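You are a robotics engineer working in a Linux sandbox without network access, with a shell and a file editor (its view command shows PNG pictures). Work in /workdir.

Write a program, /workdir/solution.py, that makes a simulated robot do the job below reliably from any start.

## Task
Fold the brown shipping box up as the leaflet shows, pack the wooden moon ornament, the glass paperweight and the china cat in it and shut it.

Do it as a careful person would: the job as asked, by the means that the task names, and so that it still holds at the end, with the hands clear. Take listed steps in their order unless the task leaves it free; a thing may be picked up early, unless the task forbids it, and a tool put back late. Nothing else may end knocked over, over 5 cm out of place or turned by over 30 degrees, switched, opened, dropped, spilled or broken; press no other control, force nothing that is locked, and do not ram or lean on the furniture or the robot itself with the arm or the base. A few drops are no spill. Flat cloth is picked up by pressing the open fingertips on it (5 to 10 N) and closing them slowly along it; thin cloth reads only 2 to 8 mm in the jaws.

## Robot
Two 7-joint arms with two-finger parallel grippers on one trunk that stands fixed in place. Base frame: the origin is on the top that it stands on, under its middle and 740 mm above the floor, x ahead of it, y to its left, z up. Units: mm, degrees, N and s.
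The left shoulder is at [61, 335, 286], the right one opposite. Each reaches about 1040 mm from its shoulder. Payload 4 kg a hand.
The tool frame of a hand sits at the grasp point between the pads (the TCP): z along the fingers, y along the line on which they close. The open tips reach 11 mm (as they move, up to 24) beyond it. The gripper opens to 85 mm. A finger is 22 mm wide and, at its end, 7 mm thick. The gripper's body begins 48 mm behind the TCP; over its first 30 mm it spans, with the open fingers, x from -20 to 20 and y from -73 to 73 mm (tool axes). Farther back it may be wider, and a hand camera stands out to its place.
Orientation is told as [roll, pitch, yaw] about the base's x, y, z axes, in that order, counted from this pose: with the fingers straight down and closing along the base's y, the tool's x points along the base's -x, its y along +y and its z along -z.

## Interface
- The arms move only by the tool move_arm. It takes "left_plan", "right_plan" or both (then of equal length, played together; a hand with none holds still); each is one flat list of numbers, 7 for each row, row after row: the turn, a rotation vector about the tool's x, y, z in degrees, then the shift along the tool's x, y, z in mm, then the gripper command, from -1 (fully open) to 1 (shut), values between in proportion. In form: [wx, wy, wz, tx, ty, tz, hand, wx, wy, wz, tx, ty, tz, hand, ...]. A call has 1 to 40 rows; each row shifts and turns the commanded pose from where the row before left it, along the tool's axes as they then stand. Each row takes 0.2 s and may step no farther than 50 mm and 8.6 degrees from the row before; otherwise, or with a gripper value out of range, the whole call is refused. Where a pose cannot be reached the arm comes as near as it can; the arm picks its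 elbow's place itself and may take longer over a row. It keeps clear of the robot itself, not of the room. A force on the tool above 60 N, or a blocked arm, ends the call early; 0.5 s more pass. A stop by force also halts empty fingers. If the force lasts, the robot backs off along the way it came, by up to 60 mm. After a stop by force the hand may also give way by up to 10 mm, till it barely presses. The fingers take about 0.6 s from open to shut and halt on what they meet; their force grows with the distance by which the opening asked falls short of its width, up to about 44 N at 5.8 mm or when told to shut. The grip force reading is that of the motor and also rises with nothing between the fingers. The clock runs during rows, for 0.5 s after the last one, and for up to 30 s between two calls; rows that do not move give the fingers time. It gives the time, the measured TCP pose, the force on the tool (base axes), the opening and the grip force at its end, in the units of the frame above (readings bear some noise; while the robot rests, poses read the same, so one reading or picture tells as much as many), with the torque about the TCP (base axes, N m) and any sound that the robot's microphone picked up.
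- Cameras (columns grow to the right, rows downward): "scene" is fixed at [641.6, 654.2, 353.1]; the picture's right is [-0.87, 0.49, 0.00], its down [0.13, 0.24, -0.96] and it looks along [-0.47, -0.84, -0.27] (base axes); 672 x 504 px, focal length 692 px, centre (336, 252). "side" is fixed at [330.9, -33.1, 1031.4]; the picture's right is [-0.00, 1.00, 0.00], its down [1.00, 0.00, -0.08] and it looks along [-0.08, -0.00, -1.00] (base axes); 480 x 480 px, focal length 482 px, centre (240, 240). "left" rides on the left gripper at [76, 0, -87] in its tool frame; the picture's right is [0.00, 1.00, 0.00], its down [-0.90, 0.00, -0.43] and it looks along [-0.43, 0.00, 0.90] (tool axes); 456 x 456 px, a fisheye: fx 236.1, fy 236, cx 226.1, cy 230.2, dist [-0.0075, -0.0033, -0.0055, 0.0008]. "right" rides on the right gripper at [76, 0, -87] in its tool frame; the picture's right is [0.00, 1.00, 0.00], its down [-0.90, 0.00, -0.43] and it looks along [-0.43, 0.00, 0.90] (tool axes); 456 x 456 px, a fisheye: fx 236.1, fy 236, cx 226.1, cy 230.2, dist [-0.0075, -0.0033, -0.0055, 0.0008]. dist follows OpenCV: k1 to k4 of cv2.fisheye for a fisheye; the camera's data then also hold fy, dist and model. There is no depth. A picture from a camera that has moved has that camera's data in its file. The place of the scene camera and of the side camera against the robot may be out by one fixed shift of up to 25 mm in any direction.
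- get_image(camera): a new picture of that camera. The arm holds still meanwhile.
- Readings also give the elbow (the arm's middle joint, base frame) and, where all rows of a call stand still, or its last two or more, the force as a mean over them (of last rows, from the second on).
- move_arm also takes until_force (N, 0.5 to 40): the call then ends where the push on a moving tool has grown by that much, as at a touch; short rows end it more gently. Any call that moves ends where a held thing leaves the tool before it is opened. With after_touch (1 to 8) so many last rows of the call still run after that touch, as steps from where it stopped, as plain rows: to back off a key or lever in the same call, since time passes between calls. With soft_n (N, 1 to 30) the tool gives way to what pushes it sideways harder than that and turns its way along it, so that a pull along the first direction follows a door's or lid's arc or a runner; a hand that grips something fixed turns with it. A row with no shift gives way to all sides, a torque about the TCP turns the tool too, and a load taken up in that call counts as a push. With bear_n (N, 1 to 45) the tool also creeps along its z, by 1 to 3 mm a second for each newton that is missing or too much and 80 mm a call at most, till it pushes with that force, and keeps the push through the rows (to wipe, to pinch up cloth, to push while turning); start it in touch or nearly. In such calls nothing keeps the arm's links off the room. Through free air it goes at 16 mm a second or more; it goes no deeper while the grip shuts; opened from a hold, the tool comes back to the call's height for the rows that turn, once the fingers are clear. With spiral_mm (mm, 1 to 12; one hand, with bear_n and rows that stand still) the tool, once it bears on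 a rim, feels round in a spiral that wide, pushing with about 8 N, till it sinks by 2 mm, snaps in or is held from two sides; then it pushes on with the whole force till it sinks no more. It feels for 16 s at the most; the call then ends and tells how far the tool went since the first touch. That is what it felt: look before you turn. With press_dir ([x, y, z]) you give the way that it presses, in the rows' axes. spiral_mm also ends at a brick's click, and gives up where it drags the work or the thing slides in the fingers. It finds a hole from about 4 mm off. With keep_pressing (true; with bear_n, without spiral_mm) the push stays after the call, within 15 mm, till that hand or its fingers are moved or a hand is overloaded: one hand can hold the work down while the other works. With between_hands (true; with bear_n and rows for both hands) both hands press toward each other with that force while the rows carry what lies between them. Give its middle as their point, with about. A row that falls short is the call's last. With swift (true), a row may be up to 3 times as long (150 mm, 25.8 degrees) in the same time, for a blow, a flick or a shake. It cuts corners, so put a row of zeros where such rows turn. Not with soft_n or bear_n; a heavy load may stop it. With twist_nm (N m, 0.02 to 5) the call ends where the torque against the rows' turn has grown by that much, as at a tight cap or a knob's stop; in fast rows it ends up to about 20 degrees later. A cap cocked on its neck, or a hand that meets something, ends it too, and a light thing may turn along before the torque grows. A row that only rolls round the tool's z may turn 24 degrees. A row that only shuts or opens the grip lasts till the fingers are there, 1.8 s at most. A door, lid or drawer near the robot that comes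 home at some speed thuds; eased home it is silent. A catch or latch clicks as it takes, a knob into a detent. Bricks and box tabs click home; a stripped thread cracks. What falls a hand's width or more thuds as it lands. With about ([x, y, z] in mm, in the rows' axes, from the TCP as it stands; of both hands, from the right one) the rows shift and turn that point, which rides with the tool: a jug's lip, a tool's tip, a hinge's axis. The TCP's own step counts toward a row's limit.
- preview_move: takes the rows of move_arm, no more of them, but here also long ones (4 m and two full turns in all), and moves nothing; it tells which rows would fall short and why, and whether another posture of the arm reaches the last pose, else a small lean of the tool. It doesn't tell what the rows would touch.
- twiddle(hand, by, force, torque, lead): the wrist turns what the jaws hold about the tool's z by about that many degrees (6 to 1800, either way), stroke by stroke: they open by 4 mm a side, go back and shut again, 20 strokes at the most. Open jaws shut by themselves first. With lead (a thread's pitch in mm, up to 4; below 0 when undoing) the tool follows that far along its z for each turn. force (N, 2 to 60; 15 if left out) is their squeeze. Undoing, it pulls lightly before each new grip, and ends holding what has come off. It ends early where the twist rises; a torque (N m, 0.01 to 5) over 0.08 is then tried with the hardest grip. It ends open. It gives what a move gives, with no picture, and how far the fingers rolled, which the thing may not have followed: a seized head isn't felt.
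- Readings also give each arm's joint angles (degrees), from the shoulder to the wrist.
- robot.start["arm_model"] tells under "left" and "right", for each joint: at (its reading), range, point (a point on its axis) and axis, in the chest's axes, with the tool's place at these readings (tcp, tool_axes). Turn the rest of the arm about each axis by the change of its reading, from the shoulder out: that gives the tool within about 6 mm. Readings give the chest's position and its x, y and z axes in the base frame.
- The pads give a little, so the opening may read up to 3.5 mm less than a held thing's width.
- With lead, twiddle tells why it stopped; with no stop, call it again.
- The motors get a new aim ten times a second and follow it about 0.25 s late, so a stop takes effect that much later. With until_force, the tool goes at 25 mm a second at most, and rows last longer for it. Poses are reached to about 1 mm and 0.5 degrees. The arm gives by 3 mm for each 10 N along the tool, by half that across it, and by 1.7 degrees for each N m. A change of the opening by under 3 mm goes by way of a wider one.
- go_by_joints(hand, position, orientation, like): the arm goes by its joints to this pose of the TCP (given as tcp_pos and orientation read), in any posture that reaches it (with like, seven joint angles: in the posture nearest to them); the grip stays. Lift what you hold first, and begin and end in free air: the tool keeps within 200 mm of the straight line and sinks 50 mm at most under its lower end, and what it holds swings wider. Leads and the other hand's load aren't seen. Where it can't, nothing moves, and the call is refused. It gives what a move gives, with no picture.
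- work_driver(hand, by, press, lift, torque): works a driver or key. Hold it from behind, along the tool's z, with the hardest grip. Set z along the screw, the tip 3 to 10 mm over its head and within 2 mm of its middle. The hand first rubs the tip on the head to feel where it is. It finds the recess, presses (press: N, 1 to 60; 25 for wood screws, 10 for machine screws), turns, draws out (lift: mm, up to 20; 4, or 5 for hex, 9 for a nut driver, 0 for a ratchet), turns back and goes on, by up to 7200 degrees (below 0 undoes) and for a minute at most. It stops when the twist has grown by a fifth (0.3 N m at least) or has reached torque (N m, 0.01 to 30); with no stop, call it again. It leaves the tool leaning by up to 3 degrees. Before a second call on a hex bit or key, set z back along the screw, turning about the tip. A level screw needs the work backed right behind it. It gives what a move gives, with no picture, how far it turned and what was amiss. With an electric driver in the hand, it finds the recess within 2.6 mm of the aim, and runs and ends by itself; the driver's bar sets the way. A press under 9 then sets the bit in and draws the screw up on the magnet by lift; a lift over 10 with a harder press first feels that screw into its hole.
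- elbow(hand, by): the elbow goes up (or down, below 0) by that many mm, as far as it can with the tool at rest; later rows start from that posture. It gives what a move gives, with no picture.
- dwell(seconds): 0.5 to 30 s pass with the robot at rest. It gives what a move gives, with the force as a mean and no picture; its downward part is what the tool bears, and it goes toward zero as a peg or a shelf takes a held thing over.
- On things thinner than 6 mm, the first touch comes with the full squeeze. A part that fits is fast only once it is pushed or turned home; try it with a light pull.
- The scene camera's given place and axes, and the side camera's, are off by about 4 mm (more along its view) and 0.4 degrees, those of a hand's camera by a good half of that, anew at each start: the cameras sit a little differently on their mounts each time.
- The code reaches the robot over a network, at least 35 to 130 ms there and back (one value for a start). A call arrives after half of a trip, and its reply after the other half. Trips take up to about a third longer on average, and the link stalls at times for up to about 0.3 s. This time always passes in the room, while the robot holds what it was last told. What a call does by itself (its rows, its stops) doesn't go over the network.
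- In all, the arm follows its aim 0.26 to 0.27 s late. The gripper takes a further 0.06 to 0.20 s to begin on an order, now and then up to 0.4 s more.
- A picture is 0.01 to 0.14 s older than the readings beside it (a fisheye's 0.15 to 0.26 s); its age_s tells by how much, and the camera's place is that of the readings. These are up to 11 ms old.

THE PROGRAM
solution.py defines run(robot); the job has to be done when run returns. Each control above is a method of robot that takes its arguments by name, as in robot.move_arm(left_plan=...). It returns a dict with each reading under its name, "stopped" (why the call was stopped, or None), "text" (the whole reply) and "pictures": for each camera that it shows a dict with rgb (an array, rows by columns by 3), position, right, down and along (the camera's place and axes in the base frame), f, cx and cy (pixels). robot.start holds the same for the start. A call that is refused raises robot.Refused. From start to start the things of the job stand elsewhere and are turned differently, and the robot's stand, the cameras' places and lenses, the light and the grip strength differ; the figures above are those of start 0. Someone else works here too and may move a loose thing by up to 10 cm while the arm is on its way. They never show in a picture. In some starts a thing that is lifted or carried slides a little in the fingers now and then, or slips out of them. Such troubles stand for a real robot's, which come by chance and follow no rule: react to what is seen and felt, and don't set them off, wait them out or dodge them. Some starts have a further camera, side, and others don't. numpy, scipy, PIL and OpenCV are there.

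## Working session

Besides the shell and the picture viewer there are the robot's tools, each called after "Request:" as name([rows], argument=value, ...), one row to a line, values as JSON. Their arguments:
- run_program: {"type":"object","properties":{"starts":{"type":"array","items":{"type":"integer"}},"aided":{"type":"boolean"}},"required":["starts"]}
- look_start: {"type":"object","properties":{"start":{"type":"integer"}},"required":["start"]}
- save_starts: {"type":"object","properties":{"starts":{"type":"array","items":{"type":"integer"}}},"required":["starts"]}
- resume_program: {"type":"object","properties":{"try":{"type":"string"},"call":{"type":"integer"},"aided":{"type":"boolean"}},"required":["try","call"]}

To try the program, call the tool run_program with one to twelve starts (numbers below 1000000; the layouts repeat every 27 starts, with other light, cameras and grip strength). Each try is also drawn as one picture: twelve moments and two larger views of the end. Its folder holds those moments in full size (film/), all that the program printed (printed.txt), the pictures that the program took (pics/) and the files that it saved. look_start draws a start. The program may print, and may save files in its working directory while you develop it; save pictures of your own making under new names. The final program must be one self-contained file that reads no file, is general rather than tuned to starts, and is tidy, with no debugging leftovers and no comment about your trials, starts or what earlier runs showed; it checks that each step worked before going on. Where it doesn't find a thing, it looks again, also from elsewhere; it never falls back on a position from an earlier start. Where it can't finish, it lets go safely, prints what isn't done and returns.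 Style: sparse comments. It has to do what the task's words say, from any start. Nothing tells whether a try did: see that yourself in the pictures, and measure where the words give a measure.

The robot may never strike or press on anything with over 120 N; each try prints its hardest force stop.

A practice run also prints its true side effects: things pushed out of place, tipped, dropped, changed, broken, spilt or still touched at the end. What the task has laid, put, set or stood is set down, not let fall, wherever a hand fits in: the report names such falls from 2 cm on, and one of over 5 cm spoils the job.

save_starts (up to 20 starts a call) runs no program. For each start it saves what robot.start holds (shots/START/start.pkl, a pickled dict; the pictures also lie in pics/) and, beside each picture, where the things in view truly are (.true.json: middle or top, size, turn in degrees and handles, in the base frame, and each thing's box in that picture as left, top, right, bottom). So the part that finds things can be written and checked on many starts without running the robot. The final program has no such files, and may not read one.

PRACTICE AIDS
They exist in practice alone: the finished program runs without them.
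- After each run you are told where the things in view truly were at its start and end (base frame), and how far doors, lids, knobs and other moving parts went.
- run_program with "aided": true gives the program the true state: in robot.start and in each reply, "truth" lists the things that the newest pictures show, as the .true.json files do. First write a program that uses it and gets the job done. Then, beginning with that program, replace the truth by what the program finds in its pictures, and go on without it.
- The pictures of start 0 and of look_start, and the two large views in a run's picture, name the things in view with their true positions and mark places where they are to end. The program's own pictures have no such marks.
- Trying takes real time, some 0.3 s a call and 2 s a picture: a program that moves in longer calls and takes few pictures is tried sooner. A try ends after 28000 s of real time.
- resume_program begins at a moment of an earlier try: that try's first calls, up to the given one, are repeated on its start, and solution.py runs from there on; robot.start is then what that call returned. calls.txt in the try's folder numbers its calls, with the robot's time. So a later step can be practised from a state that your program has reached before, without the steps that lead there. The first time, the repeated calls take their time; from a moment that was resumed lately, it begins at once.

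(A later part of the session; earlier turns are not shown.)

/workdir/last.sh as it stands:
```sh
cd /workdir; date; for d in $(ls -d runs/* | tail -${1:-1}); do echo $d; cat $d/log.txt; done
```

```bash
cd /workdir; sh last.sh | cut -c1-175 | grep -v -E ' (arc|in|more|yaw|roll) '
```

```text
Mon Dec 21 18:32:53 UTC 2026
runs/026_start17
#0 30s  box [255, -52, 2] -1.0  
#12 59s up box [253, -52, 1] 0.0  RS=93 | r [97.2  0.8 30.4] F[4.6 0.1 1.5] | l [-52.2  -1.4   5.8] F[-6.4  7.8 42.5]
#13 61s over box [253, -52, 1] 0.0  RS=145 RFE=-22 RBE=-22 | r [70.5  1.  21.2] F[15.1 -4.9 14.2] | l [-52.3  -1.4   5.8] F[-5.6  7.4 42.6]
#14 68s dwell 6 box [253, -53, 1] 0.0  RS=157 RFE=-65 RBE=-65 | r [65.8  1.9 17.4] F[ 9.4 -1.6  7.2]
#15 69s rel box [253, -53, 1] 0.0  RS=91 RFE=-32 RBE=-32 | r [118.6  -1.   38.8] F[ 0.3 -0.2  0.3] | l [-52.4  -1.7   5.8] F[-6.1  7.9 42.4]
#17 72s  box [253, -52, 2] 0.0  RS=91 RFE=-32 RBE=-32
#27 90s up box [262, -50, 1] 0.0  RS=91 LS=90 RFE=-32 RBE=-32 | l [-90.8  -0.3  29. ] F[-4.7  0.2  0.9] | r [56.4  1.7  5.6] F[ 3.5 -4.  41.4]
#28 92s over box [262, -50, 1] 0.0  RS=91 LS=143 RFE=-32 LFE=-17 RBE=-32 LBE=-17 | l [-66.9   0.2  19.8] F[-12.2   3.9  13.1] | r [56.4  1.7  5.6] F[ 3.9 -3.9 41.2]
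#29 98s dwell 6 box [263, -50, 1] 0.0  RS=91 LS=146 RFE=-32 LFE=-28 RBE=-32 LBE=-28 | l [-75.5  -2.   18.7] F[-9.9  2.8  9. ]
#30 100s rel box [263, -50, 1] 0.0  RS=91 LS=86 RFE=-32 LFE=-12 RBE=-32 LBE=-12 | l [-119.9    0.5   38.3] F[-0.5 -0.2 -0.1] | r [56.5  1.9  5.6] F[ 3.9 -3.6 41.1]
#32 103s  box [260, -50, 2] 0.0  RS=91 LS=86 RFE=-32 LFE=-12 RBE=-32 LBE=-12
#39 124s over box [260, -50, 2] 0.0  RS=85 LS=86 RFE=160 LFE=-12 RBE=-32 LBE=-12 | r [ 71.1 -41.1  10.4] F[-0.6  0.   0.1]
#41 130s rel box [260, -50, 2] 0.0  RS=85 LS=86 RFE=92 LFE=-12 RBE=-32 LBE=-12 | r [ 63.  -93.1  10.7] F[ 0.4 -0.  -0.2]
#45 138s over box [260, -50, 2] 0.0  RS=85 LS=80 RFE=92 LFE=-12 RBE=-32 LBE=154 | r [-72.1  46.1  10.5] F[ 0.8 -0.  -0. ]
#47 144s rel box [260, -50, 2] 0.0  RS=85 LS=80 RFE=92 LFE=-12 RBE=-32 LBE=88 | r [-64.7  97.9   9.7] F[-0.5  0.2  0.1]
#55 162s over box [260, -50, 2] 0.0  RS=88 LS=80 RFE=92 LFE=-12 RBE=153 LBE=88 | l [69.3 44.8  8.8] F[-0.6  0.3  0.1]
#57 167s rel box [260, -50, 2] 0.0  RS=87 LS=80 RFE=92 LFE=-12 RBE=88 LBE=88 | l [62.8 90.3  9.6] F[-0.1 -0.1  0.1]
#61 177s over box [260, -50, 2] 0.0  RS=87 LS=82 RFE=92 LFE=156 RBE=88 LBE=88 | l [-71.2 -44.    8.6] F[-0.1 -0.4  0.3]
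#63 182s rel box [260, -50, 2] 0.0  RS=87 LS=81 RFE=92 LFE=90 RBE=88 LBE=88 | l [-63.8 -96.4   8.2] F[-0.2 -0.  -0.3]
#65 186s  box [260, -50, 2] 0.0  RS=87 LS=81 RFE=92 LFE=90 RBE=88 LBE=88
#75 206s touch box [260, -51, 1] 0.0  RS=87 LS=81 RFE=92 LFE=90 RBE=88 LBE=88 | r [  84.6 -171.3    0.4] F[ 0.3 -0.3 -1.2]
#76 207s lift box [260, -50, 1] 0.0  RS=87 LS=81 RFE=92 LFE=90 RBE=88 LBE=88 FW=8 WT=5 IW=4 | r [  85.2 -169.4   20.4] F[-0.7 -5.6  0.1]
#80 213s up box [260, -50, 1] 0.0  RS=87 LS=81 RFE=92 LFE=90 RBE=88 LBE=88 FW=15 WT=13 IW=12 | r [  -5.9 -159.8   35.9] F[-1.  -8.1  2.1]
#81 215s up box [260, -50, 1] 0.0  RS=87 LS=81 RFE=92 LFE=90 RBE=88 LBE=88 FW=56 WT=10 IW=10 | r [  -2.6 -116.1   69.1] F[-0.5 -2.4  1.6]
#82 216s up box [260, -50, 2] 0.0  RS=86 LS=81 RFE=132 LFE=104 RBE=88 LBE=88 FW=92 WT=13 IW=7 | r [ -2.5 -67.9  69.5] F[ 0.3 -8.3  2. ]
RESYNC 84 right 4.0 3.7 [ 51.6  27.2  39.7 136.3 -36.   31.1 -72. ] []
#84 222s rel box [261, -50, 1] 1.0  RS=85 LS=81 RFE=92 LFE=90 RBE=88 LBE=88 FW=50 WT=1 IW=1 | r [  -4.1 -166.2   61.2] F[-0.  -0.7 -0.1]
#87 227s up box [261, -50, 1] 1.0  RS=85 LS=81 RFE=94 LFE=92 RBE=88 LBE=88 FW=91 WT=8 IW=6 | r [ 21.6 -91.4  81.6] F[ 0.5 -2.5  0.2]
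#88 229s over box [261, -50, 1] 1.0  RS=84 LS=82 RFE=120 LFE=106 RBE=88 LBE=88 FW=92 WT=48 IW=40 | r [ 22.3 -52.7  51.6] F[-0.5 -7.2 15.3]
#89 230s flat box [261, -50, 1] 1.0  RS=84 LS=83 RFE=115 LFE=106 RBE=88 LBE=88 FW=92 WT=48 IW=44 | r [ 22.5 -41.   49.4] F[-0.5 -8.5 21.3]
#90 232s down 30 box [261, -50, 1] 1.0  RS=85 LS=84 RFE=113 LFE=105 RBE=88 LBE=88 FW=92 WT=44 IW=56 | r [ 22.4 -41.7  46.1] F[-3.7 -4.6 46.2]
#91 233s down 60 box [261, -50, 2] 1.0  RS=91 LS=86 RFE=92 LFE=89 RBE=88 LBE=88 FW=79 WT=46 IW=65 | r [ 23.2 -41.5  45.5] F[0.1 0.5 1.7]
#92 234s down 80 box [259, -67, 2] -1.0  RS=91 LS=86 RFE=90 LFE=89 RBE=88 LBE=88 FW=53 WT=25 IW=50 | r [ 20.8 -66.5  12.3] F[ 0.1 -0.1 -0. ]
#93 235s down 90 box [259, -67, 2] -1.0  RS=91 LS=86 RFE=90 LFE=89 RBE=88 LBE=88 FW=53 WT=25 IW=50 | r [ 20.5 -71.7  12.3] F[ 0.1 -0.4 -0. ]
#94 237s push 6 box [259, -67, 2] -1.0  RS=91 LS=86 RFE=90 LFE=89 RBE=88 LBE=88 FW=53 WT=25 IW=50 | r [ 20.4 -74.6  12.1] F[-0.1  0.  -0.1]
#95 238s push 9 box [259, -67, 2] -1.0  RS=91 LS=86 RFE=90 LFE=89 RBE=88 LBE=88 FW=53 WT=25 IW=50 | r [ 19.8 -78.2  11.9] F[-0.  -0.1 -0. ]
time_s: 237.8
left_tcp_pos: [260.5, 15.1, 28.9]
left_orientation: [0.4, -17.8, -90.1]
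left_contact_force: [0.3, -0.1, 3.0]
left_mean force: [0.35, -0.34, 2.8]
left_ft_torque: [0.02, 0.02, 0.02]
left_finger_gap: 0.0
left_gripper_force: 22.8
left_joint angles: [29.7, 37.6, -24.2, 134.2, -43.7, -4.1, -
#96 239s rel box [259, -67, 2] -1.0  RS=91 LS=86 RFE=90 LFE=89 RBE=88 LBE=88 FW=53 WT=25 IW=50 | r [ 19.8 -56.4  15.6] F[-0.1  0.3 -0.1]
#98 242s  box [259, -67, 2] -1.0  RS=91 LS=86 RFE=90 LFE=89 RBE=88 LBE=88 FW=53 WT=25 IW=50
```

```bash
cd /workdir; ls; ls dev; ls runs | tail -5; cat dev/lib1.py
```

```text
dev
last.sh
m1.png
m2.png
mont.py
pics
runs
shots
solution.py
start0
cam.py
e1.py
e2.py
e3.py
e4.py
e5.py
e6.py
e7.py
e8.py
e9.py
layouts.py
lib0.py
lib1.py
ops.py
022_start17
023_start17
024_start17
025_start17
026_start17
import numpy as np, cv2
from scipy.spatial.transform import Rotation as Rot
np.set_printoptions(precision=1, suppress=True, linewidth=200)
UP = np.array([0., 0., 1.])
TIP = np.array([0., 0., 23.8])
OPEN_TIP = np.array([0., 0., 10.5])
def vec(*a): return np.array(a, float)
def unit(v):
    v = np.array(v, float); return v / np.linalg.norm(v)
def sind(a): return np.sin(np.radians(a))
def cosd(a): return np.cos(np.radians(a))
def wrap(a): return (a + 180) % 360 - 180
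def bearing(v): return np.degrees(np.arctan2(v[1], v[0]))
def turn(axis, deg): return Rot.from_rotvec(unit(axis) * np.radians(deg)).as_matrix()
def angle_between(A, B): return np.degrees(Rot.from_matrix(A.T @ B).magnitude())
def down(yaw, lean=(0, 0)):
    R = np.array([[cosd(yaw), sind(yaw), 0], [sind(yaw), -cosd(yaw), 0], [0, 0, -1.]])
    return Rot.from_rotvec([-lean[1], lean[0], 0], degrees=True).as_matrix() @ R
def yaw_lean(R):
    b = -R[:, 2]; n = np.hypot(b[0], b[1])
    lean = b[:2] / max(n, 1e-9) * np.degrees(np.arctan2(n, b[2]))
    return bearing(Rot.from_rotvec([lean[1], -lean[0], 0], degrees=True).apply(R[:, 0])), lean
def still(n): return n
class Arm:
    def __init__(s, bot, name):
        s.bot, s.name = bot, name
        s.sign = 1 if name == 'left' else -1
        s.shoulder = vec(60, 330 * s.sign, 286)
        s.pressed = False
        s.sync(); s.grip = 1 - 2 * min(85, s.gap) / 85
    def read(s, k): return np.array(s.bot.last[f'{s.name}_{k}'], float)
    @property
    def pose(s): return s.read('tcp_pos'), Rot.from_euler('xyz', s.read('orientation'), degrees=True).as_matrix() @ np.diag([-1., 1, -1])
    @property
    def gap(s): return float(s.read('finger_gap'))
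    @property
    def force(s): return s.read('mean force' if s.name + '_mean force' in s.bot.last else 'contact_force')
    def sync(s): s.p, s.R = s.pose
    def at(s, off=TIP):
        p, R = s.pose; return p + R @ off
    def aim(s, off=TIP): return s.p + s.R @ off
    def way(s, pts, off=TIP, step=40, spin=8):
        """pts: (point, R or None, grip or None)"""
        out = []; a, A, g = s.aim(off), s.R, s.grip
        for w in pts:
            w = w if isinstance(w, tuple) else (w,)
            b = np.array(w[0], float); B = w[1] if len(w) > 1 and w[1] is not None else A
            h = w[2] if len(w) > 2 else g
            r = Rot.from_matrix(A.T @ B).as_rotvec(); d = np.linalg.norm(r)
            n = max(1, int(np.ceil(max(np.linalg.norm(b - a) / step, (np.linalg.norm(b - a) + d * np.linalg.norm(off)) / 48, np.degrees(d) / spin) - 1e-6)))
            for k in range(1, n + 1):
                R = A @ Rot.from_rotvec(r * k / n).as_matrix()
                out.append((a + (b - a) * k / n - R @ off, R, h))
            a, A, g = b, B, h
        return out
    def go(s, *pts, off=TIP, step=40, spin=8, rest=0, **kw):
        w = s.way(pts, off, step, spin); return s.bot.play({s: w + w[-1:] * rest}, **kw)
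    def route(s, p, R, g, height, off=TIP):
        a = s.aim(); b = p + R @ (TIP - off); (y0, l0), (y1, l1) = yaw_lean(s.R), yaw_lean(R)
        top = lambda q, M: vec(q[0], q[1], max(q[2], height))
        A, B = top(a, s.R), top(b, R)
        wa, wb = A - s.R[:, 2] * 333 - s.shoulder, B - R[:, 2] * 333 - s.shoulder
        h0, h1 = bearing(wa), bearing(wb); r0, r1 = np.hypot(*wa[:2]), np.hypot(*wb[:2])
        t0, t1 = h0 + wrap(y0 - h0), h1 + wrap(y1 - h1)
        n = int(np.ceil(max(abs(t1 - t0) / 8, np.linalg.norm(l1 - l0) / 8, np.linalg.norm(B - A) / 45, 1)))
        pts = [(A, s.R)] if A[2] > a[2] + 1 else []
        for k in np.arange(1, n + 1) / n:
            M = down(t0 + (t1 - t0) * k, l0 + (l1 - l0) * k); q = A + (B - A) * k
            w = (q - M[:, 2] * 333 - s.shoulder)[:2]; r = np.linalg.norm(w)
            q = q + np.r_[w / r * max(0, min(r0, r1, 300) - r), 0]
            pts.append((q, M, g))
        return s.way(pts + [(b, R, g)], step=48, spin=8.5)
    def travel(s, p, R, g=1, height=160, off=TIP): return s.bot.play({s: s.route(np.array(p, float), R, g, height, off)})
    def touch(s, d, dist, f=3, step=3):
        r = s.go(s.aim() + unit(d) * dist, step=step, until_force=f); return bool(r['stopped'])
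    def press(s, f, d=-UP, rows=4):
        s.pressed = True
        return s.bot.play({s: [(s.p, s.R, s.grip)] * rows}, bear_n=f, keep_pressing=True, press_dir=[float(x) for x in s.R.T @ d])
    def hold(s, p, R, f=25, g=1, off=TIP, height=160):
        s.travel(p + UP * 7, R, g, height, off); s.touch(-UP, 15); s.press(f)
    def lift(s, dz=90, g=None):
        goal = s.aim() + UP * dz
        for _ in range(2):
            r = s.go((goal, None, s.grip if g is None else g), rest=2 * s.pressed)
            if s.pressed: s.sync(); s.pressed = False
            if not r['stopped']: break
class Bot:
    def __init__(s, robot):
        s.r = robot; s.truth = {}; s.calls = 0
        s.take(robot.start); s.calls = 0
        s.left, s.right = Arm(s, 'left'), Arm(s, 'right')
    def take(s, r):
        s.calls += 1
        if 'left_tcp_pos' in r: s.last = r
        t = r.get('truth')
        if t:
            for x in (t['things'] if isinstance(t, dict) else t): s.truth[x['name']] = x
        return r
    def pic(s, c): return s.take(s.r.get_image(camera=c))['pictures'][c]
    def play(s, paths, **kw):
        n = max(map(len, paths.values()))
        paths = {a: p + p[-1:] * (n - len(p)) for a, p in paths.items()}
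        for i in range(0, n, 40):
            plans = {}
            for a, path in paths.items():
                rows = []
                for p, R, g in path[i:i + 40]:
                    rows += [*Rot.from_matrix(a.R.T @ R).as_rotvec(degrees=True), *(a.R.T @ (p - a.p)), g]
                    a.p, a.R, a.grip = p, R, g
                plans[a.name + '_plan'] = [float(x) for x in rows]
            r = s.take(s.r.move_arm(**plans, **kw))
            if r['stopped']:
                if 'changed by as much' not in r['stopped'] and 'held thing left' not in r['stopped']: print('STOP', s.calls, r['stopped'][:200])
                for a in paths: a.sync()
                break
            for a in paths:
                e, t = np.linalg.norm(a.pose[0] - a.p), angle_between(a.pose[1], a.R)
                if np.linalg.norm(a.force) < 2.5 and 'bear_n' not in kw and (e > 6 or t > 2.5) and not a.pressed:
                    print('RESYNC', s.calls, a.name, round(e, 1), round(t, 1), a.read('joint angles'), [l for l in r['text'].split('\n') if 'short' in l][:1])
                    a.sync()
            snd = [l for l in r['text'].split('\n') if 'sound' in l or 'click' in l or 'heard' in l]
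            if snd: print('SOUND', snd)
        return r
B = 'brown shipping box'
LOG = open('log.txt', 'a')
def print(*a):
    LOG.write(' '.join(str(x) for x in a) + '\n'); LOG.flush()
SHORT = {'right side':'RS','left side':'LS','right front ear':'RFE','left front ear':'LFE','right back ear':'RBE','left back ear':'LBE','front wall':'FW','wall top':'WT','inner wall':'IW','back wall':'BW','lid':'LID','lid flap':'FL','right lid wing':'RW','left lid wing':'LW'}
def hinges(b):
    H = {SHORT[n[19:]]: t['now'] for n, t in b.truth.items() if n.startswith(B) and 'now' in t}
    return ' '.join(f'{k}={H[k]:.0f}' for k in SHORT.values() if k in H and abs(H[k]) > .7)
def ang(b, k): return b.truth[B + ' ' + [n for n in SHORT if SHORT[n] == k][0]]['now']
class Frame:
    def __init__(s, x, y, yaw): s.c, s.yaw, s.F = vec(x, y, 0), yaw, turn(UP, yaw)
    def __call__(s, *p): return s.c + s.F @ vec(*p)
    def dir(s, *p): return s.F @ vec(*p)
    def local(s, p): return s.F.T @ (p - s.c)
    def down(s, yaw, lean=(0, 0)): return s.F @ down(yaw, lean)
def frame(b):
    t = b.truth[B]; return Frame(t['centre'][0], t['centre'][1], t['yaw'])
def tell(b, tag='', *arms, off=TIP, W=None):
    t = b.truth[B]; W = W or frame(b)
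    print(f"#{b.calls} {b.last['time_s']:.0f}s", tag, 'box', [round(x) for x in t['centre']], t['yaw'], t['tilt'] or '', hinges(b), *[f'| {a.name[0]} {W.local(a.at(off))} F{W.F.T @ a.force}' for a in arms])
def drag(b, a, goal, f=10, gain=1.2):
    W = frame(b); G = Frame(*goal); R = W.down(0)
    a.travel(W(0, 30, 10), R, -1, 200, OPEN_TIP); a.touch(-UP, 15); a.press(f)
    p = a.aim(OPEN_TIP); q = G(*W.local(p))
    a.go((p + (q - p) * gain, turn(UP, wrap(G.yaw - W.yaw) * 1.5) @ R), off=OPEN_TIP, step=6, spin=1.5, bear_n=f)
    tell(b, 'dragged', a); a.lift(30)
```

```bash
cd /workdir; cat dev/ops.py; echo ------; cat dev/e8.py; cat last.sh; cat dev/cam.py
```

```text
def stepper(b, a, W, off, other=None):
    def mv(pts, tag='', **kw):
        r = a.go(*pts, off=off, rest=2, **kw); tell(b, tag, a, *([other] if other else []), off=off, W=W); return r
    return mv
def side(b, s, work, hold, overs=((156, 6),)):
    W = frame(b); off = vec(-11, 0, 23.8)
    R = lambda lean: W.down(0 if s > 0 else 180, (-s * lean, 0))
    hold.hold(W(-s * 60, 0, 3), W.down(180 if s > 0 else 0, (-s * 10, 0)), 42)
    work.travel(W(s * 151, 0, 6), R(6), 1, 160, off); work.touch(-UP, 15); z0 = work.at(off)[2]
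    mv = stepper(b, work, W, off, hold)
    P = lambda x, z, l: (W(s * x, 0, z0 + z), R(l))
    x = 128
    mv([P(148, -.5, 6), P(144, -1, 6), P(138, -1.5, 6), P(133, -2, 6), P(x, -2, 6)], 'in')
    for _ in range(2):
        lack = 21 - work.force @ W.dir(s, 0, 0)
        if lack < 2: break
        x -= min(8, lack / 1.0); mv([P(x, -2, 6)], 'more')
    edge = s * W.local(work.at(off))[0]; d = edge - x; h = edge - 45.5
    arc = lambda t, d: P(h + 45.5 * cosd(t) - d, 45.5 * sind(t) - 2, 6)
    mv([arc(t, d) for t in (3, 6, 10, 14, 18, 22)], 'arc')
    mv([arc(t, d * k) for t, k in ((26, .95), (31, .85), (36, .75), (42, .6))], 'arc')
    mv([P(x + h - 99, 29, l) for x, l in ((118, 5), (113, 4), (108, 2), (103, 0), (97, 0))], 'up')
    for over, t in overs:
        end = (99 + 38 * cosd(over) + 1.5 * sind(over) - 5, 1.5 + 38 * sind(over) - 1.5 * cosd(over) - 3.5)
        mv([P(90, 30, 0), P(82, 30, 0), P(74, 28, 0), P(*end, 0)], 'over')
        b.take(b.r.dwell(seconds=t)); tell(b, f'dwell {t}', work, off=off)
        mv([P(76, 34, 0), P(90, 38, 0), P(105, 38, 0), P(120, 38, 0)], 'rel')
    work.lift(70); hold.lift(100); tell(b)
def ear(b, s, e, work, yaw, over=150, r=40):
    """e=-1 front, +1 back"""
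    W = frame(b); R = W.down(yaw); mv = stepper(b, work, W, TIP)
    hx, hy = (4.6, 11) if yaw % 180 else (11, 4.6)
    def P(t, gap=0):
        n = 1.5 + hy * abs(sind(t)) + hx * abs(cosd(t)) + gap
        return W(s * (100 - r * sind(t) + n * cosd(t)), e * (73.4 + r * cosd(t) + n * sind(t)), 9)
    work.travel(P(-25, 12) + UP * 50, R, 1, 80); work.go(P(-25, 12), step=15)
    mv([P(t, -1) for t in range(-15, 91, 15)] + [P(t, -1) for t in np.linspace(100, over, 5)], 'over')
    b.take(b.r.dwell(seconds=3))
    mv([P(t, 2) for t in np.linspace(over, 80, 5)], 'rel')
    work.lift(60)
def grip_for(w): return 1 - 2 * w / 85
def chain(fw, wt, iw):
    a = np.cumsum([fw, wt, iw]); L = vec(45, 6.7, 44)
    return vec(95.7 - L @ cosd(a), L @ sind(a))
def front_up(b, work, hold, x0=40, yaw=-90, k=1):
    W = frame(b); R0 = W.down(yaw); Y = W.dir(0, 1, 0)
    off = lambda s: R0.T @ W.dir(s * k * 45.5, 11, 0) + OPEN_TIP
    A, Bf = off(1), off(-1)
    R = lambda roll, skew: turn(UP, k * skew) @ turn(Y, -k * roll) @ R0
    hold.hold(W(0, 58, 3), W.down(90, (0, 18)), 25)
    xa, xb = x0 + k * 45.5, x0 - k * 45.5
    work.travel(W(xa, -181, 6), R(-1, 4), -1, 100, A); work.touch(-UP, 15); z0 = work.at(A)[2]
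    mv = stepper(b, work, W, A)
    work.go(W(xa, -178, z0 - .3), off=A)
    work.touch(Y, 14, 3, 1.5); tell(b, 'touch', work, off=A)
    y0 = W.local(work.at(A))[1]
    P = lambda x, c, d, dz=0: W(x, y0 + c[0] + d, z0 + c[1] + dz)
    c = chain(6, 6, 6)
    mv([P(xa, (0, 0), 3.5, -1), P(xa, chain(2, 2, 2), 3.5), P(xa, chain(4, 4, 4), 3.5), P(xa, c, 3.5)], 'lift')
    mv([(P(xa, c, 3.5), R(8, 4))], 'roll', spin=5)
    mv([(P(xa, c, 3.5), R(8, 0))], 'yaw', spin=2)
    mv = stepper(b, work, W, Bf); dz = -91 * sind(8)
    mv([(P(xb, c, 3.5, dz), R(8, -3))], 'yaw', spin=2)
    mv([(P(xb, chain(10, 9, 8), 3, dz), R(4, -3)), (P(xb, chain(15, 12, 11), 3, dz), R(0, -2))], 'up')
    mv([(P(xb, chain(f, 14, 12), 3, dz - d), R(0, 0)) for f, d in ((22, 0), (30, 0), (40, 3), (50, 8))], 'up')
    mv([W(xb, -112, 68), W(xb, -98, 66), W(xb, -86, 64), W(xb, -76, 64), W(xb, -66, 64)], 'up')
    b.take(b.r.dwell(seconds=3))
    mv([W(xb, -100, 60), W(xb, -135, 55), W(xb, -165, 55)], 'rel')
    work.lift(60)
def roll_over(b, work, x=20, yaw=-90):
    W = frame(b); R = lambda l: W.down(yaw, (0, l)); off = R(0).T @ W.dir(0, -11, 0) + TIP
    mv = stepper(b, work, W, off)
    P = lambda y, z, l=0: (W(x, y, z), R(l))
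    work.travel(W(x, -185, 62), R(0), 1, 120, off)
    mv([P(y - 22, z) for y, z in ((-140, 62), (-120, 70), (-100, 78), (-80, 82), (-70, 82))], 'up')
    mv([P(y - 22, z) for y, z in ((-60, 78), (-52, 71), (-44, 62), (-38, 53), (-30, 47))], 'over')
    mv([P(-45, 45), P(-40, 43)], 'flat')
    arc = lambda f, r, d: P(-69.8 + r * cosd(f) + (1.5 - d) * sind(f), 46.5 - r * sind(f) + (1.5 - d) * cosd(f), min(12, f / 5))
    for fs in ((10, 20, 30), (40, 50, 60), (70, 80), (90,)):
        r = mv([arc(f, 30 + f / 22, 3) for f in fs], f'down {fs[-1]}')
    for d in (6, 9):
        r = mv([arc(90, 34, d)], f'push {d}')
    print(r['text'][:300])
    mv([P(-55, 16, 12)], 'rel')
    work.lift(80)
------
def run(robot):
    b = Bot(robot); tell(b); L, R = b.left, b.right
    R.lift(100)
    W = frame(b); R.travel(W(130, -150, 160), W.down(0))
    side(b, 1, R, L)
    side(b, -1, L, R)
    W = frame(b); R.travel(W(100, -130, 160), W.down(-90))
    L.hold(W(70, 200, 3), W.down(90), 15)
    ear(b, 1, -1, R, -90); ear(b, -1, 1, R, -90)
    L.lift(100); R.hold(W(70, -150, 3), W.down(-90), 15)
    ear(b, 1, 1, L, 0); ear(b, -1, -1, L, -90)
    R.lift(100); tell(b)
    W = frame(b); R.travel(W(200, -220, 200), W.down(-90))
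    L.lift(80); L.travel(W(30, 200, 200), W.down(90))
    front_up(b, R, L)
    roll_over(b, R)
    L.lift(100); tell(b)
    b.pic('right'); b.pic('left')
cd /workdir; date; for d in $(ls -d runs/* | tail -${1:-1}); do echo $d; cat $d/log.txt; done
import json, numpy as np, cv2
def load(path):
    c=json.load(open(path[:-4]+'.json')); c['rgb']=cv2.imread(path)[:,:,::-1].copy(); return c
def project(c,P):
    P=np.asarray(P,float)-np.array(c['position'])
    x,y,z=P@np.array(c['right']),P@np.array(c['down']),P@np.array(c['along'])
    if c.get('model')=='fisheye':
        r=np.hypot(x,y)+1e-9; t=np.arctan2(r,z); k=c['dist']
        d=t*(1+k[0]*t**2+k[1]*t**4+k[2]*t**6+k[3]*t**8)/r
        return np.stack([c['cx']+c['f']*x*d,c['cy']+c['fy']*y*d],-1)
    return np.stack([c['cx']+c['f']*x/z,c['cy']+c.get('fy',c['f'])*y/z],-1)
def plane(c,o,u,v,us,vs,res=1):
    U,V=np.meshgrid(np.arange(us[0],us[1],res),np.arange(vs[0],vs[1],res))
    P=np.array(o)+U[...,None]*np.array(u)+V[...,None]*np.array(v)
    m=project(c,P).astype(np.float32)
    return cv2.remap(c['rgb'],m[...,0],m[...,1],cv2.INTER_CUBIC)
```

```bash
cd /workdir; cat runs/026_start17/log.txt | cut -c1-220 | tail -45; ls runs/026_start17 runs/026_start17/film runs/026_start17/pics; cat dev/e9.py; tail -30 runs/026_start17/calls.txt | cut -c1-150
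```

```text
#27 90s up box [262, -50, 1] 0.0  RS=91 LS=90 RFE=-32 RBE=-32 | l [-90.8  -0.3  29. ] F[-4.7  0.2  0.9] | r [56.4  1.7  5.6] F[ 3.5 -4.  41.4]
#28 92s over box [262, -50, 1] 0.0  RS=91 LS=143 RFE=-32 LFE=-17 RBE=-32 LBE=-17 | l [-66.9   0.2  19.8] F[-12.2   3.9  13.1] | r [56.4  1.7  5.6] F[ 3.9 -3.9 41.2]
#29 98s dwell 6 box [263, -50, 1] 0.0  RS=91 LS=146 RFE=-32 LFE=-28 RBE=-32 LBE=-28 | l [-75.5  -2.   18.7] F[-9.9  2.8  9. ]
#30 100s rel box [263, -50, 1] 0.0  RS=91 LS=86 RFE=-32 LFE=-12 RBE=-32 LBE=-12 | l [-119.9    0.5   38.3] F[-0.5 -0.2 -0.1] | r [56.5  1.9  5.6] F[ 3.9 -3.6 41.1]
#32 103s  box [260, -50, 2] 0.0  RS=91 LS=86 RFE=-32 LFE=-12 RBE=-32 LBE=-12
#39 124s over box [260, -50, 2] 0.0  RS=85 LS=86 RFE=160 LFE=-12 RBE=-32 LBE=-12 | r [ 71.1 -41.1  10.4] F[-0.6  0.   0.1]
#41 130s rel box [260, -50, 2] 0.0  RS=85 LS=86 RFE=92 LFE=-12 RBE=-32 LBE=-12 | r [ 63.  -93.1  10.7] F[ 0.4 -0.  -0.2]
#45 138s over box [260, -50, 2] 0.0  RS=85 LS=80 RFE=92 LFE=-12 RBE=-32 LBE=154 | r [-72.1  46.1  10.5] F[ 0.8 -0.  -0. ]
#47 144s rel box [260, -50, 2] 0.0  RS=85 LS=80 RFE=92 LFE=-12 RBE=-32 LBE=88 | r [-64.7  97.9   9.7] F[-0.5  0.2  0.1]
#55 162s over box [260, -50, 2] 0.0  RS=88 LS=80 RFE=92 LFE=-12 RBE=153 LBE=88 | l [69.3 44.8  8.8] F[-0.6  0.3  0.1]
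#57 167s rel box [260, -50, 2] 0.0  RS=87 LS=80 RFE=92 LFE=-12 RBE=88 LBE=88 | l [62.8 90.3  9.6] F[-0.1 -0.1  0.1]
#61 177s over box [260, -50, 2] 0.0  RS=87 LS=82 RFE=92 LFE=156 RBE=88 LBE=88 | l [-71.2 -44.    8.6] F[-0.1 -0.4  0.3]
#63 182s rel box [260, -50, 2] 0.0  RS=87 LS=81 RFE=92 LFE=90 RBE=88 LBE=88 | l [-63.8 -96.4   8.2] F[-0.2 -0.  -0.3]
#65 186s  box [260, -50, 2] 0.0  RS=87 LS=81 RFE=92 LFE=90 RBE=88 LBE=88
#75 206s touch box [260, -51, 1] 0.0  RS=87 LS=81 RFE=92 LFE=90 RBE=88 LBE=88 | r [  84.6 -171.3    0.4] F[ 0.3 -0.3 -1.2]
#76 207s lift box [260, -50, 1] 0.0  RS=87 LS=81 RFE=92 LFE=90 RBE=88 LBE=88 FW=8 WT=5 IW=4 | r [  85.2 -169.4   20.4] F[-0.7 -5.6  0.1]
#77 208s roll box [260, -50, 1] 0.0  RS=87 LS=81 RFE=92 LFE=90 RBE=88 LBE=88 FW=8 WT=5 IW=4 | r [  85.9 -168.7   20.3] F[-0.4 -6.1  0.5]
#78 210s yaw box [260, -50, 1] 0.0  RS=87 LS=81 RFE=92 LFE=90 RBE=88 LBE=88 FW=7 WT=5 IW=4 | r [  85.8 -168.8   20.1] F[-0.2 -5.9  0.1]
#79 211s yaw box [260, -50, 1] 0.0  RS=87 LS=81 RFE=92 LFE=90 RBE=88 LBE=88 FW=7 WT=5 IW=4 | r [  -5.3 -168.9   13.8] F[ 1.3 -7.7  0.6]
#80 213s up box [260, -50, 1] 0.0  RS=87 LS=81 RFE=92 LFE=90 RBE=88 LBE=88 FW=15 WT=13 IW=12 | r [  -5.9 -159.8   35.9] F[-1.  -8.1  2.1]
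#81 215s up box [260, -50, 1] 0.0  RS=87 LS=81 RFE=92 LFE=90 RBE=88 LBE=88 FW=56 WT=10 IW=10 | r [  -2.6 -116.1   69.1] F[-0.5 -2.4  1.6]
#82 216s up box [260, -50, 2] 0.0  RS=86 LS=81 RFE=132 LFE=104 RBE=88 LBE=88 FW=92 WT=13 IW=7 | r [ -2.5 -67.9  69.5] F[ 0.3 -8.3  2. ]
RESYNC 84 right 4.0 3.7 [ 51.6  27.2  39.7 136.3 -36.   31.1 -72. ] []
#84 222s rel box [261, -50, 1] 1.0  RS=85 LS=81 RFE=92 LFE=90 RBE=88 LBE=88 FW=50 WT=1 IW=1 | r [  -4.1 -166.2   61.2] F[-0.  -0.7 -0.1]
#87 227s up box [261, -50, 1] 1.0  RS=85 LS=81 RFE=94 LFE=92 RBE=88 LBE=88 FW=91 WT=8 IW=6 | r [ 21.6 -91.4  81.6] F[ 0.5 -2.5  0.2]
#88 229s over box [261, -50, 1] 1.0  RS=84 LS=82 RFE=120 LFE=106 RBE=88 LBE=88 FW=92 WT=48 IW=40 | r [ 22.3 -52.7  51.6] F[-0.5 -7.2 15.3]
#89 230s flat box [261, -50, 1] 1.0  RS=84 LS=83 RFE=115 LFE=106 RBE=88 LBE=88 FW=92 WT=48 IW=44 | r [ 22.5 -41.   49.4] F[-0.5 -8.5 21.3]
#90 232s down 30 box [261, -50, 1] 1.0  RS=85 LS=84 RFE=113 LFE=105 RBE=88 LBE=88 FW=92 WT=44 IW=56 | r [ 22.4 -41.7  46.1] F[-3.7 -4.6 46.2]
STOP 91 stopped in row 4 (right hand): the force on the tool passed its limit at 63 N (the readings are from after the stop); the commanded pose is now the measured one
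#91 233s down 60 box [261, -50, 2] 1.0  RS=91 LS=86 RFE=92 LFE=89 RBE=88 LBE=88 FW=79 WT=46 IW=65 | r [ 23.2 -41.5  45.5] F[0.1 0.5 1.7]
#92 234s down 80 box [259, -67, 2] -1.0  RS=91 LS=86 RFE=90 LFE=89 RBE=88 LBE=88 FW=53 WT=25 IW=50 | r [ 20.8 -66.5  12.3] F[ 0.1 -0.1 -0. ]
#93 235s down 90 box [259, -67, 2] -1.0  RS=91 LS=86 RFE=90 LFE=89 RBE=88 LBE=88 FW=53 WT=25 IW=50 | r [ 20.5 -71.7  12.3] F[ 0.1 -0.4 -0. ]
#94 237s push 6 box [259, -67, 2] -1.0  RS=91 LS=86 RFE=90 LFE=89 RBE=88 LBE=88 FW=53 WT=25 IW=50 | r [ 20.4 -74.6  12.1] F[-0.1  0.  -0.1]
#95 238s push 9 box [259, -67, 2] -1.0  RS=91 LS=86 RFE=90 LFE=89 RBE=88 LBE=88 FW=53 WT=25 IW=50 | r [ 19.8 -78.2  11.9] F[-0.  -0.1 -0. ]
time_s: 237.8
left_tcp_pos: [260.5, 15.1, 28.9]
left_orientation: [0.4, -17.8, -90.1]
left_contact_force: [0.3, -0.1, 3.0]
left_mean force: [0.35, -0.34, 2.8]
left_ft_torque: [0.02, 0.02, 0.02]
left_finger_gap: 0.0
left_gripper_force: 22.8
left_joint angles: [29.7, 37.6, -24.2, 134.2, -43.7, -4.1, -
#96 239s rel box [259, -67, 2] -1.0  RS=91 LS=86 RFE=90 LFE=89 RBE=88 LBE=88 FW=53 WT=25 IW=50 | r [ 19.8 -56.4  15.6] F[-0.1  0.3 -0.1]
#98 242s  box [259, -67, 2] -1.0  RS=91 LS=86 RFE=90 LFE=89 RBE=88 LBE=88 FW=53 WT=25 IW=50
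runs/026_start17:
calls.txt
film
film.png
log.txt
pics
printed.txt
solution.py

runs/026_start17/film:
00_29s.png
01_48s.png
02_68s.png
03_79s.png
04_92s.png
05_106s.png
06_133s.png
07_151s.png
08_172s.png
09_195s.png
10_229s.png
11_242s.png

runs/026_start17/pics:
141_right.json
141_right.png
142_left.json
142_left.png
def run(robot):
    b = Bot(robot); tell(b); L, R = b.left, b.right
    old = tell
    def t2(b, tag='', *a, **k):
        old(b, tag, *a, **k); print(R.gap); b.pic('right'); b.pic('scene')
    globals()['tell'] = t2
    roll_over(b, R)
83 199.1 s move_arm
84 201.5 s move_arm
85 202.8 s move_arm
86 203.6 s move_arm
87 205.6 s move_arm
88 207.4 s move_arm
89 208.5 s move_arm
90 209.9 s move_arm
91 211.3 s move_arm
92 212.8 s move_arm
93 214.6 s move_arm
94 216.5 s move_arm
95 220.1 s dwell
96 221.7 s move_arm
97 222.7 s move_arm
98 224.7 s move_arm
99 226.7 s move_arm
100 228.6 s move_arm
101 230.0 s move_arm
102 231.6 s move_arm
103 232.8 s move_arm
104 234.2 s move_arm
105 235.4 s move_arm
106 236.6 s move_arm
107 237.8 s move_arm
108 239.0 s move_arm
109 240.0 s move_arm
110 241.6 s move_arm
111 241.7 s get_image
112 241.8 s get_image
```

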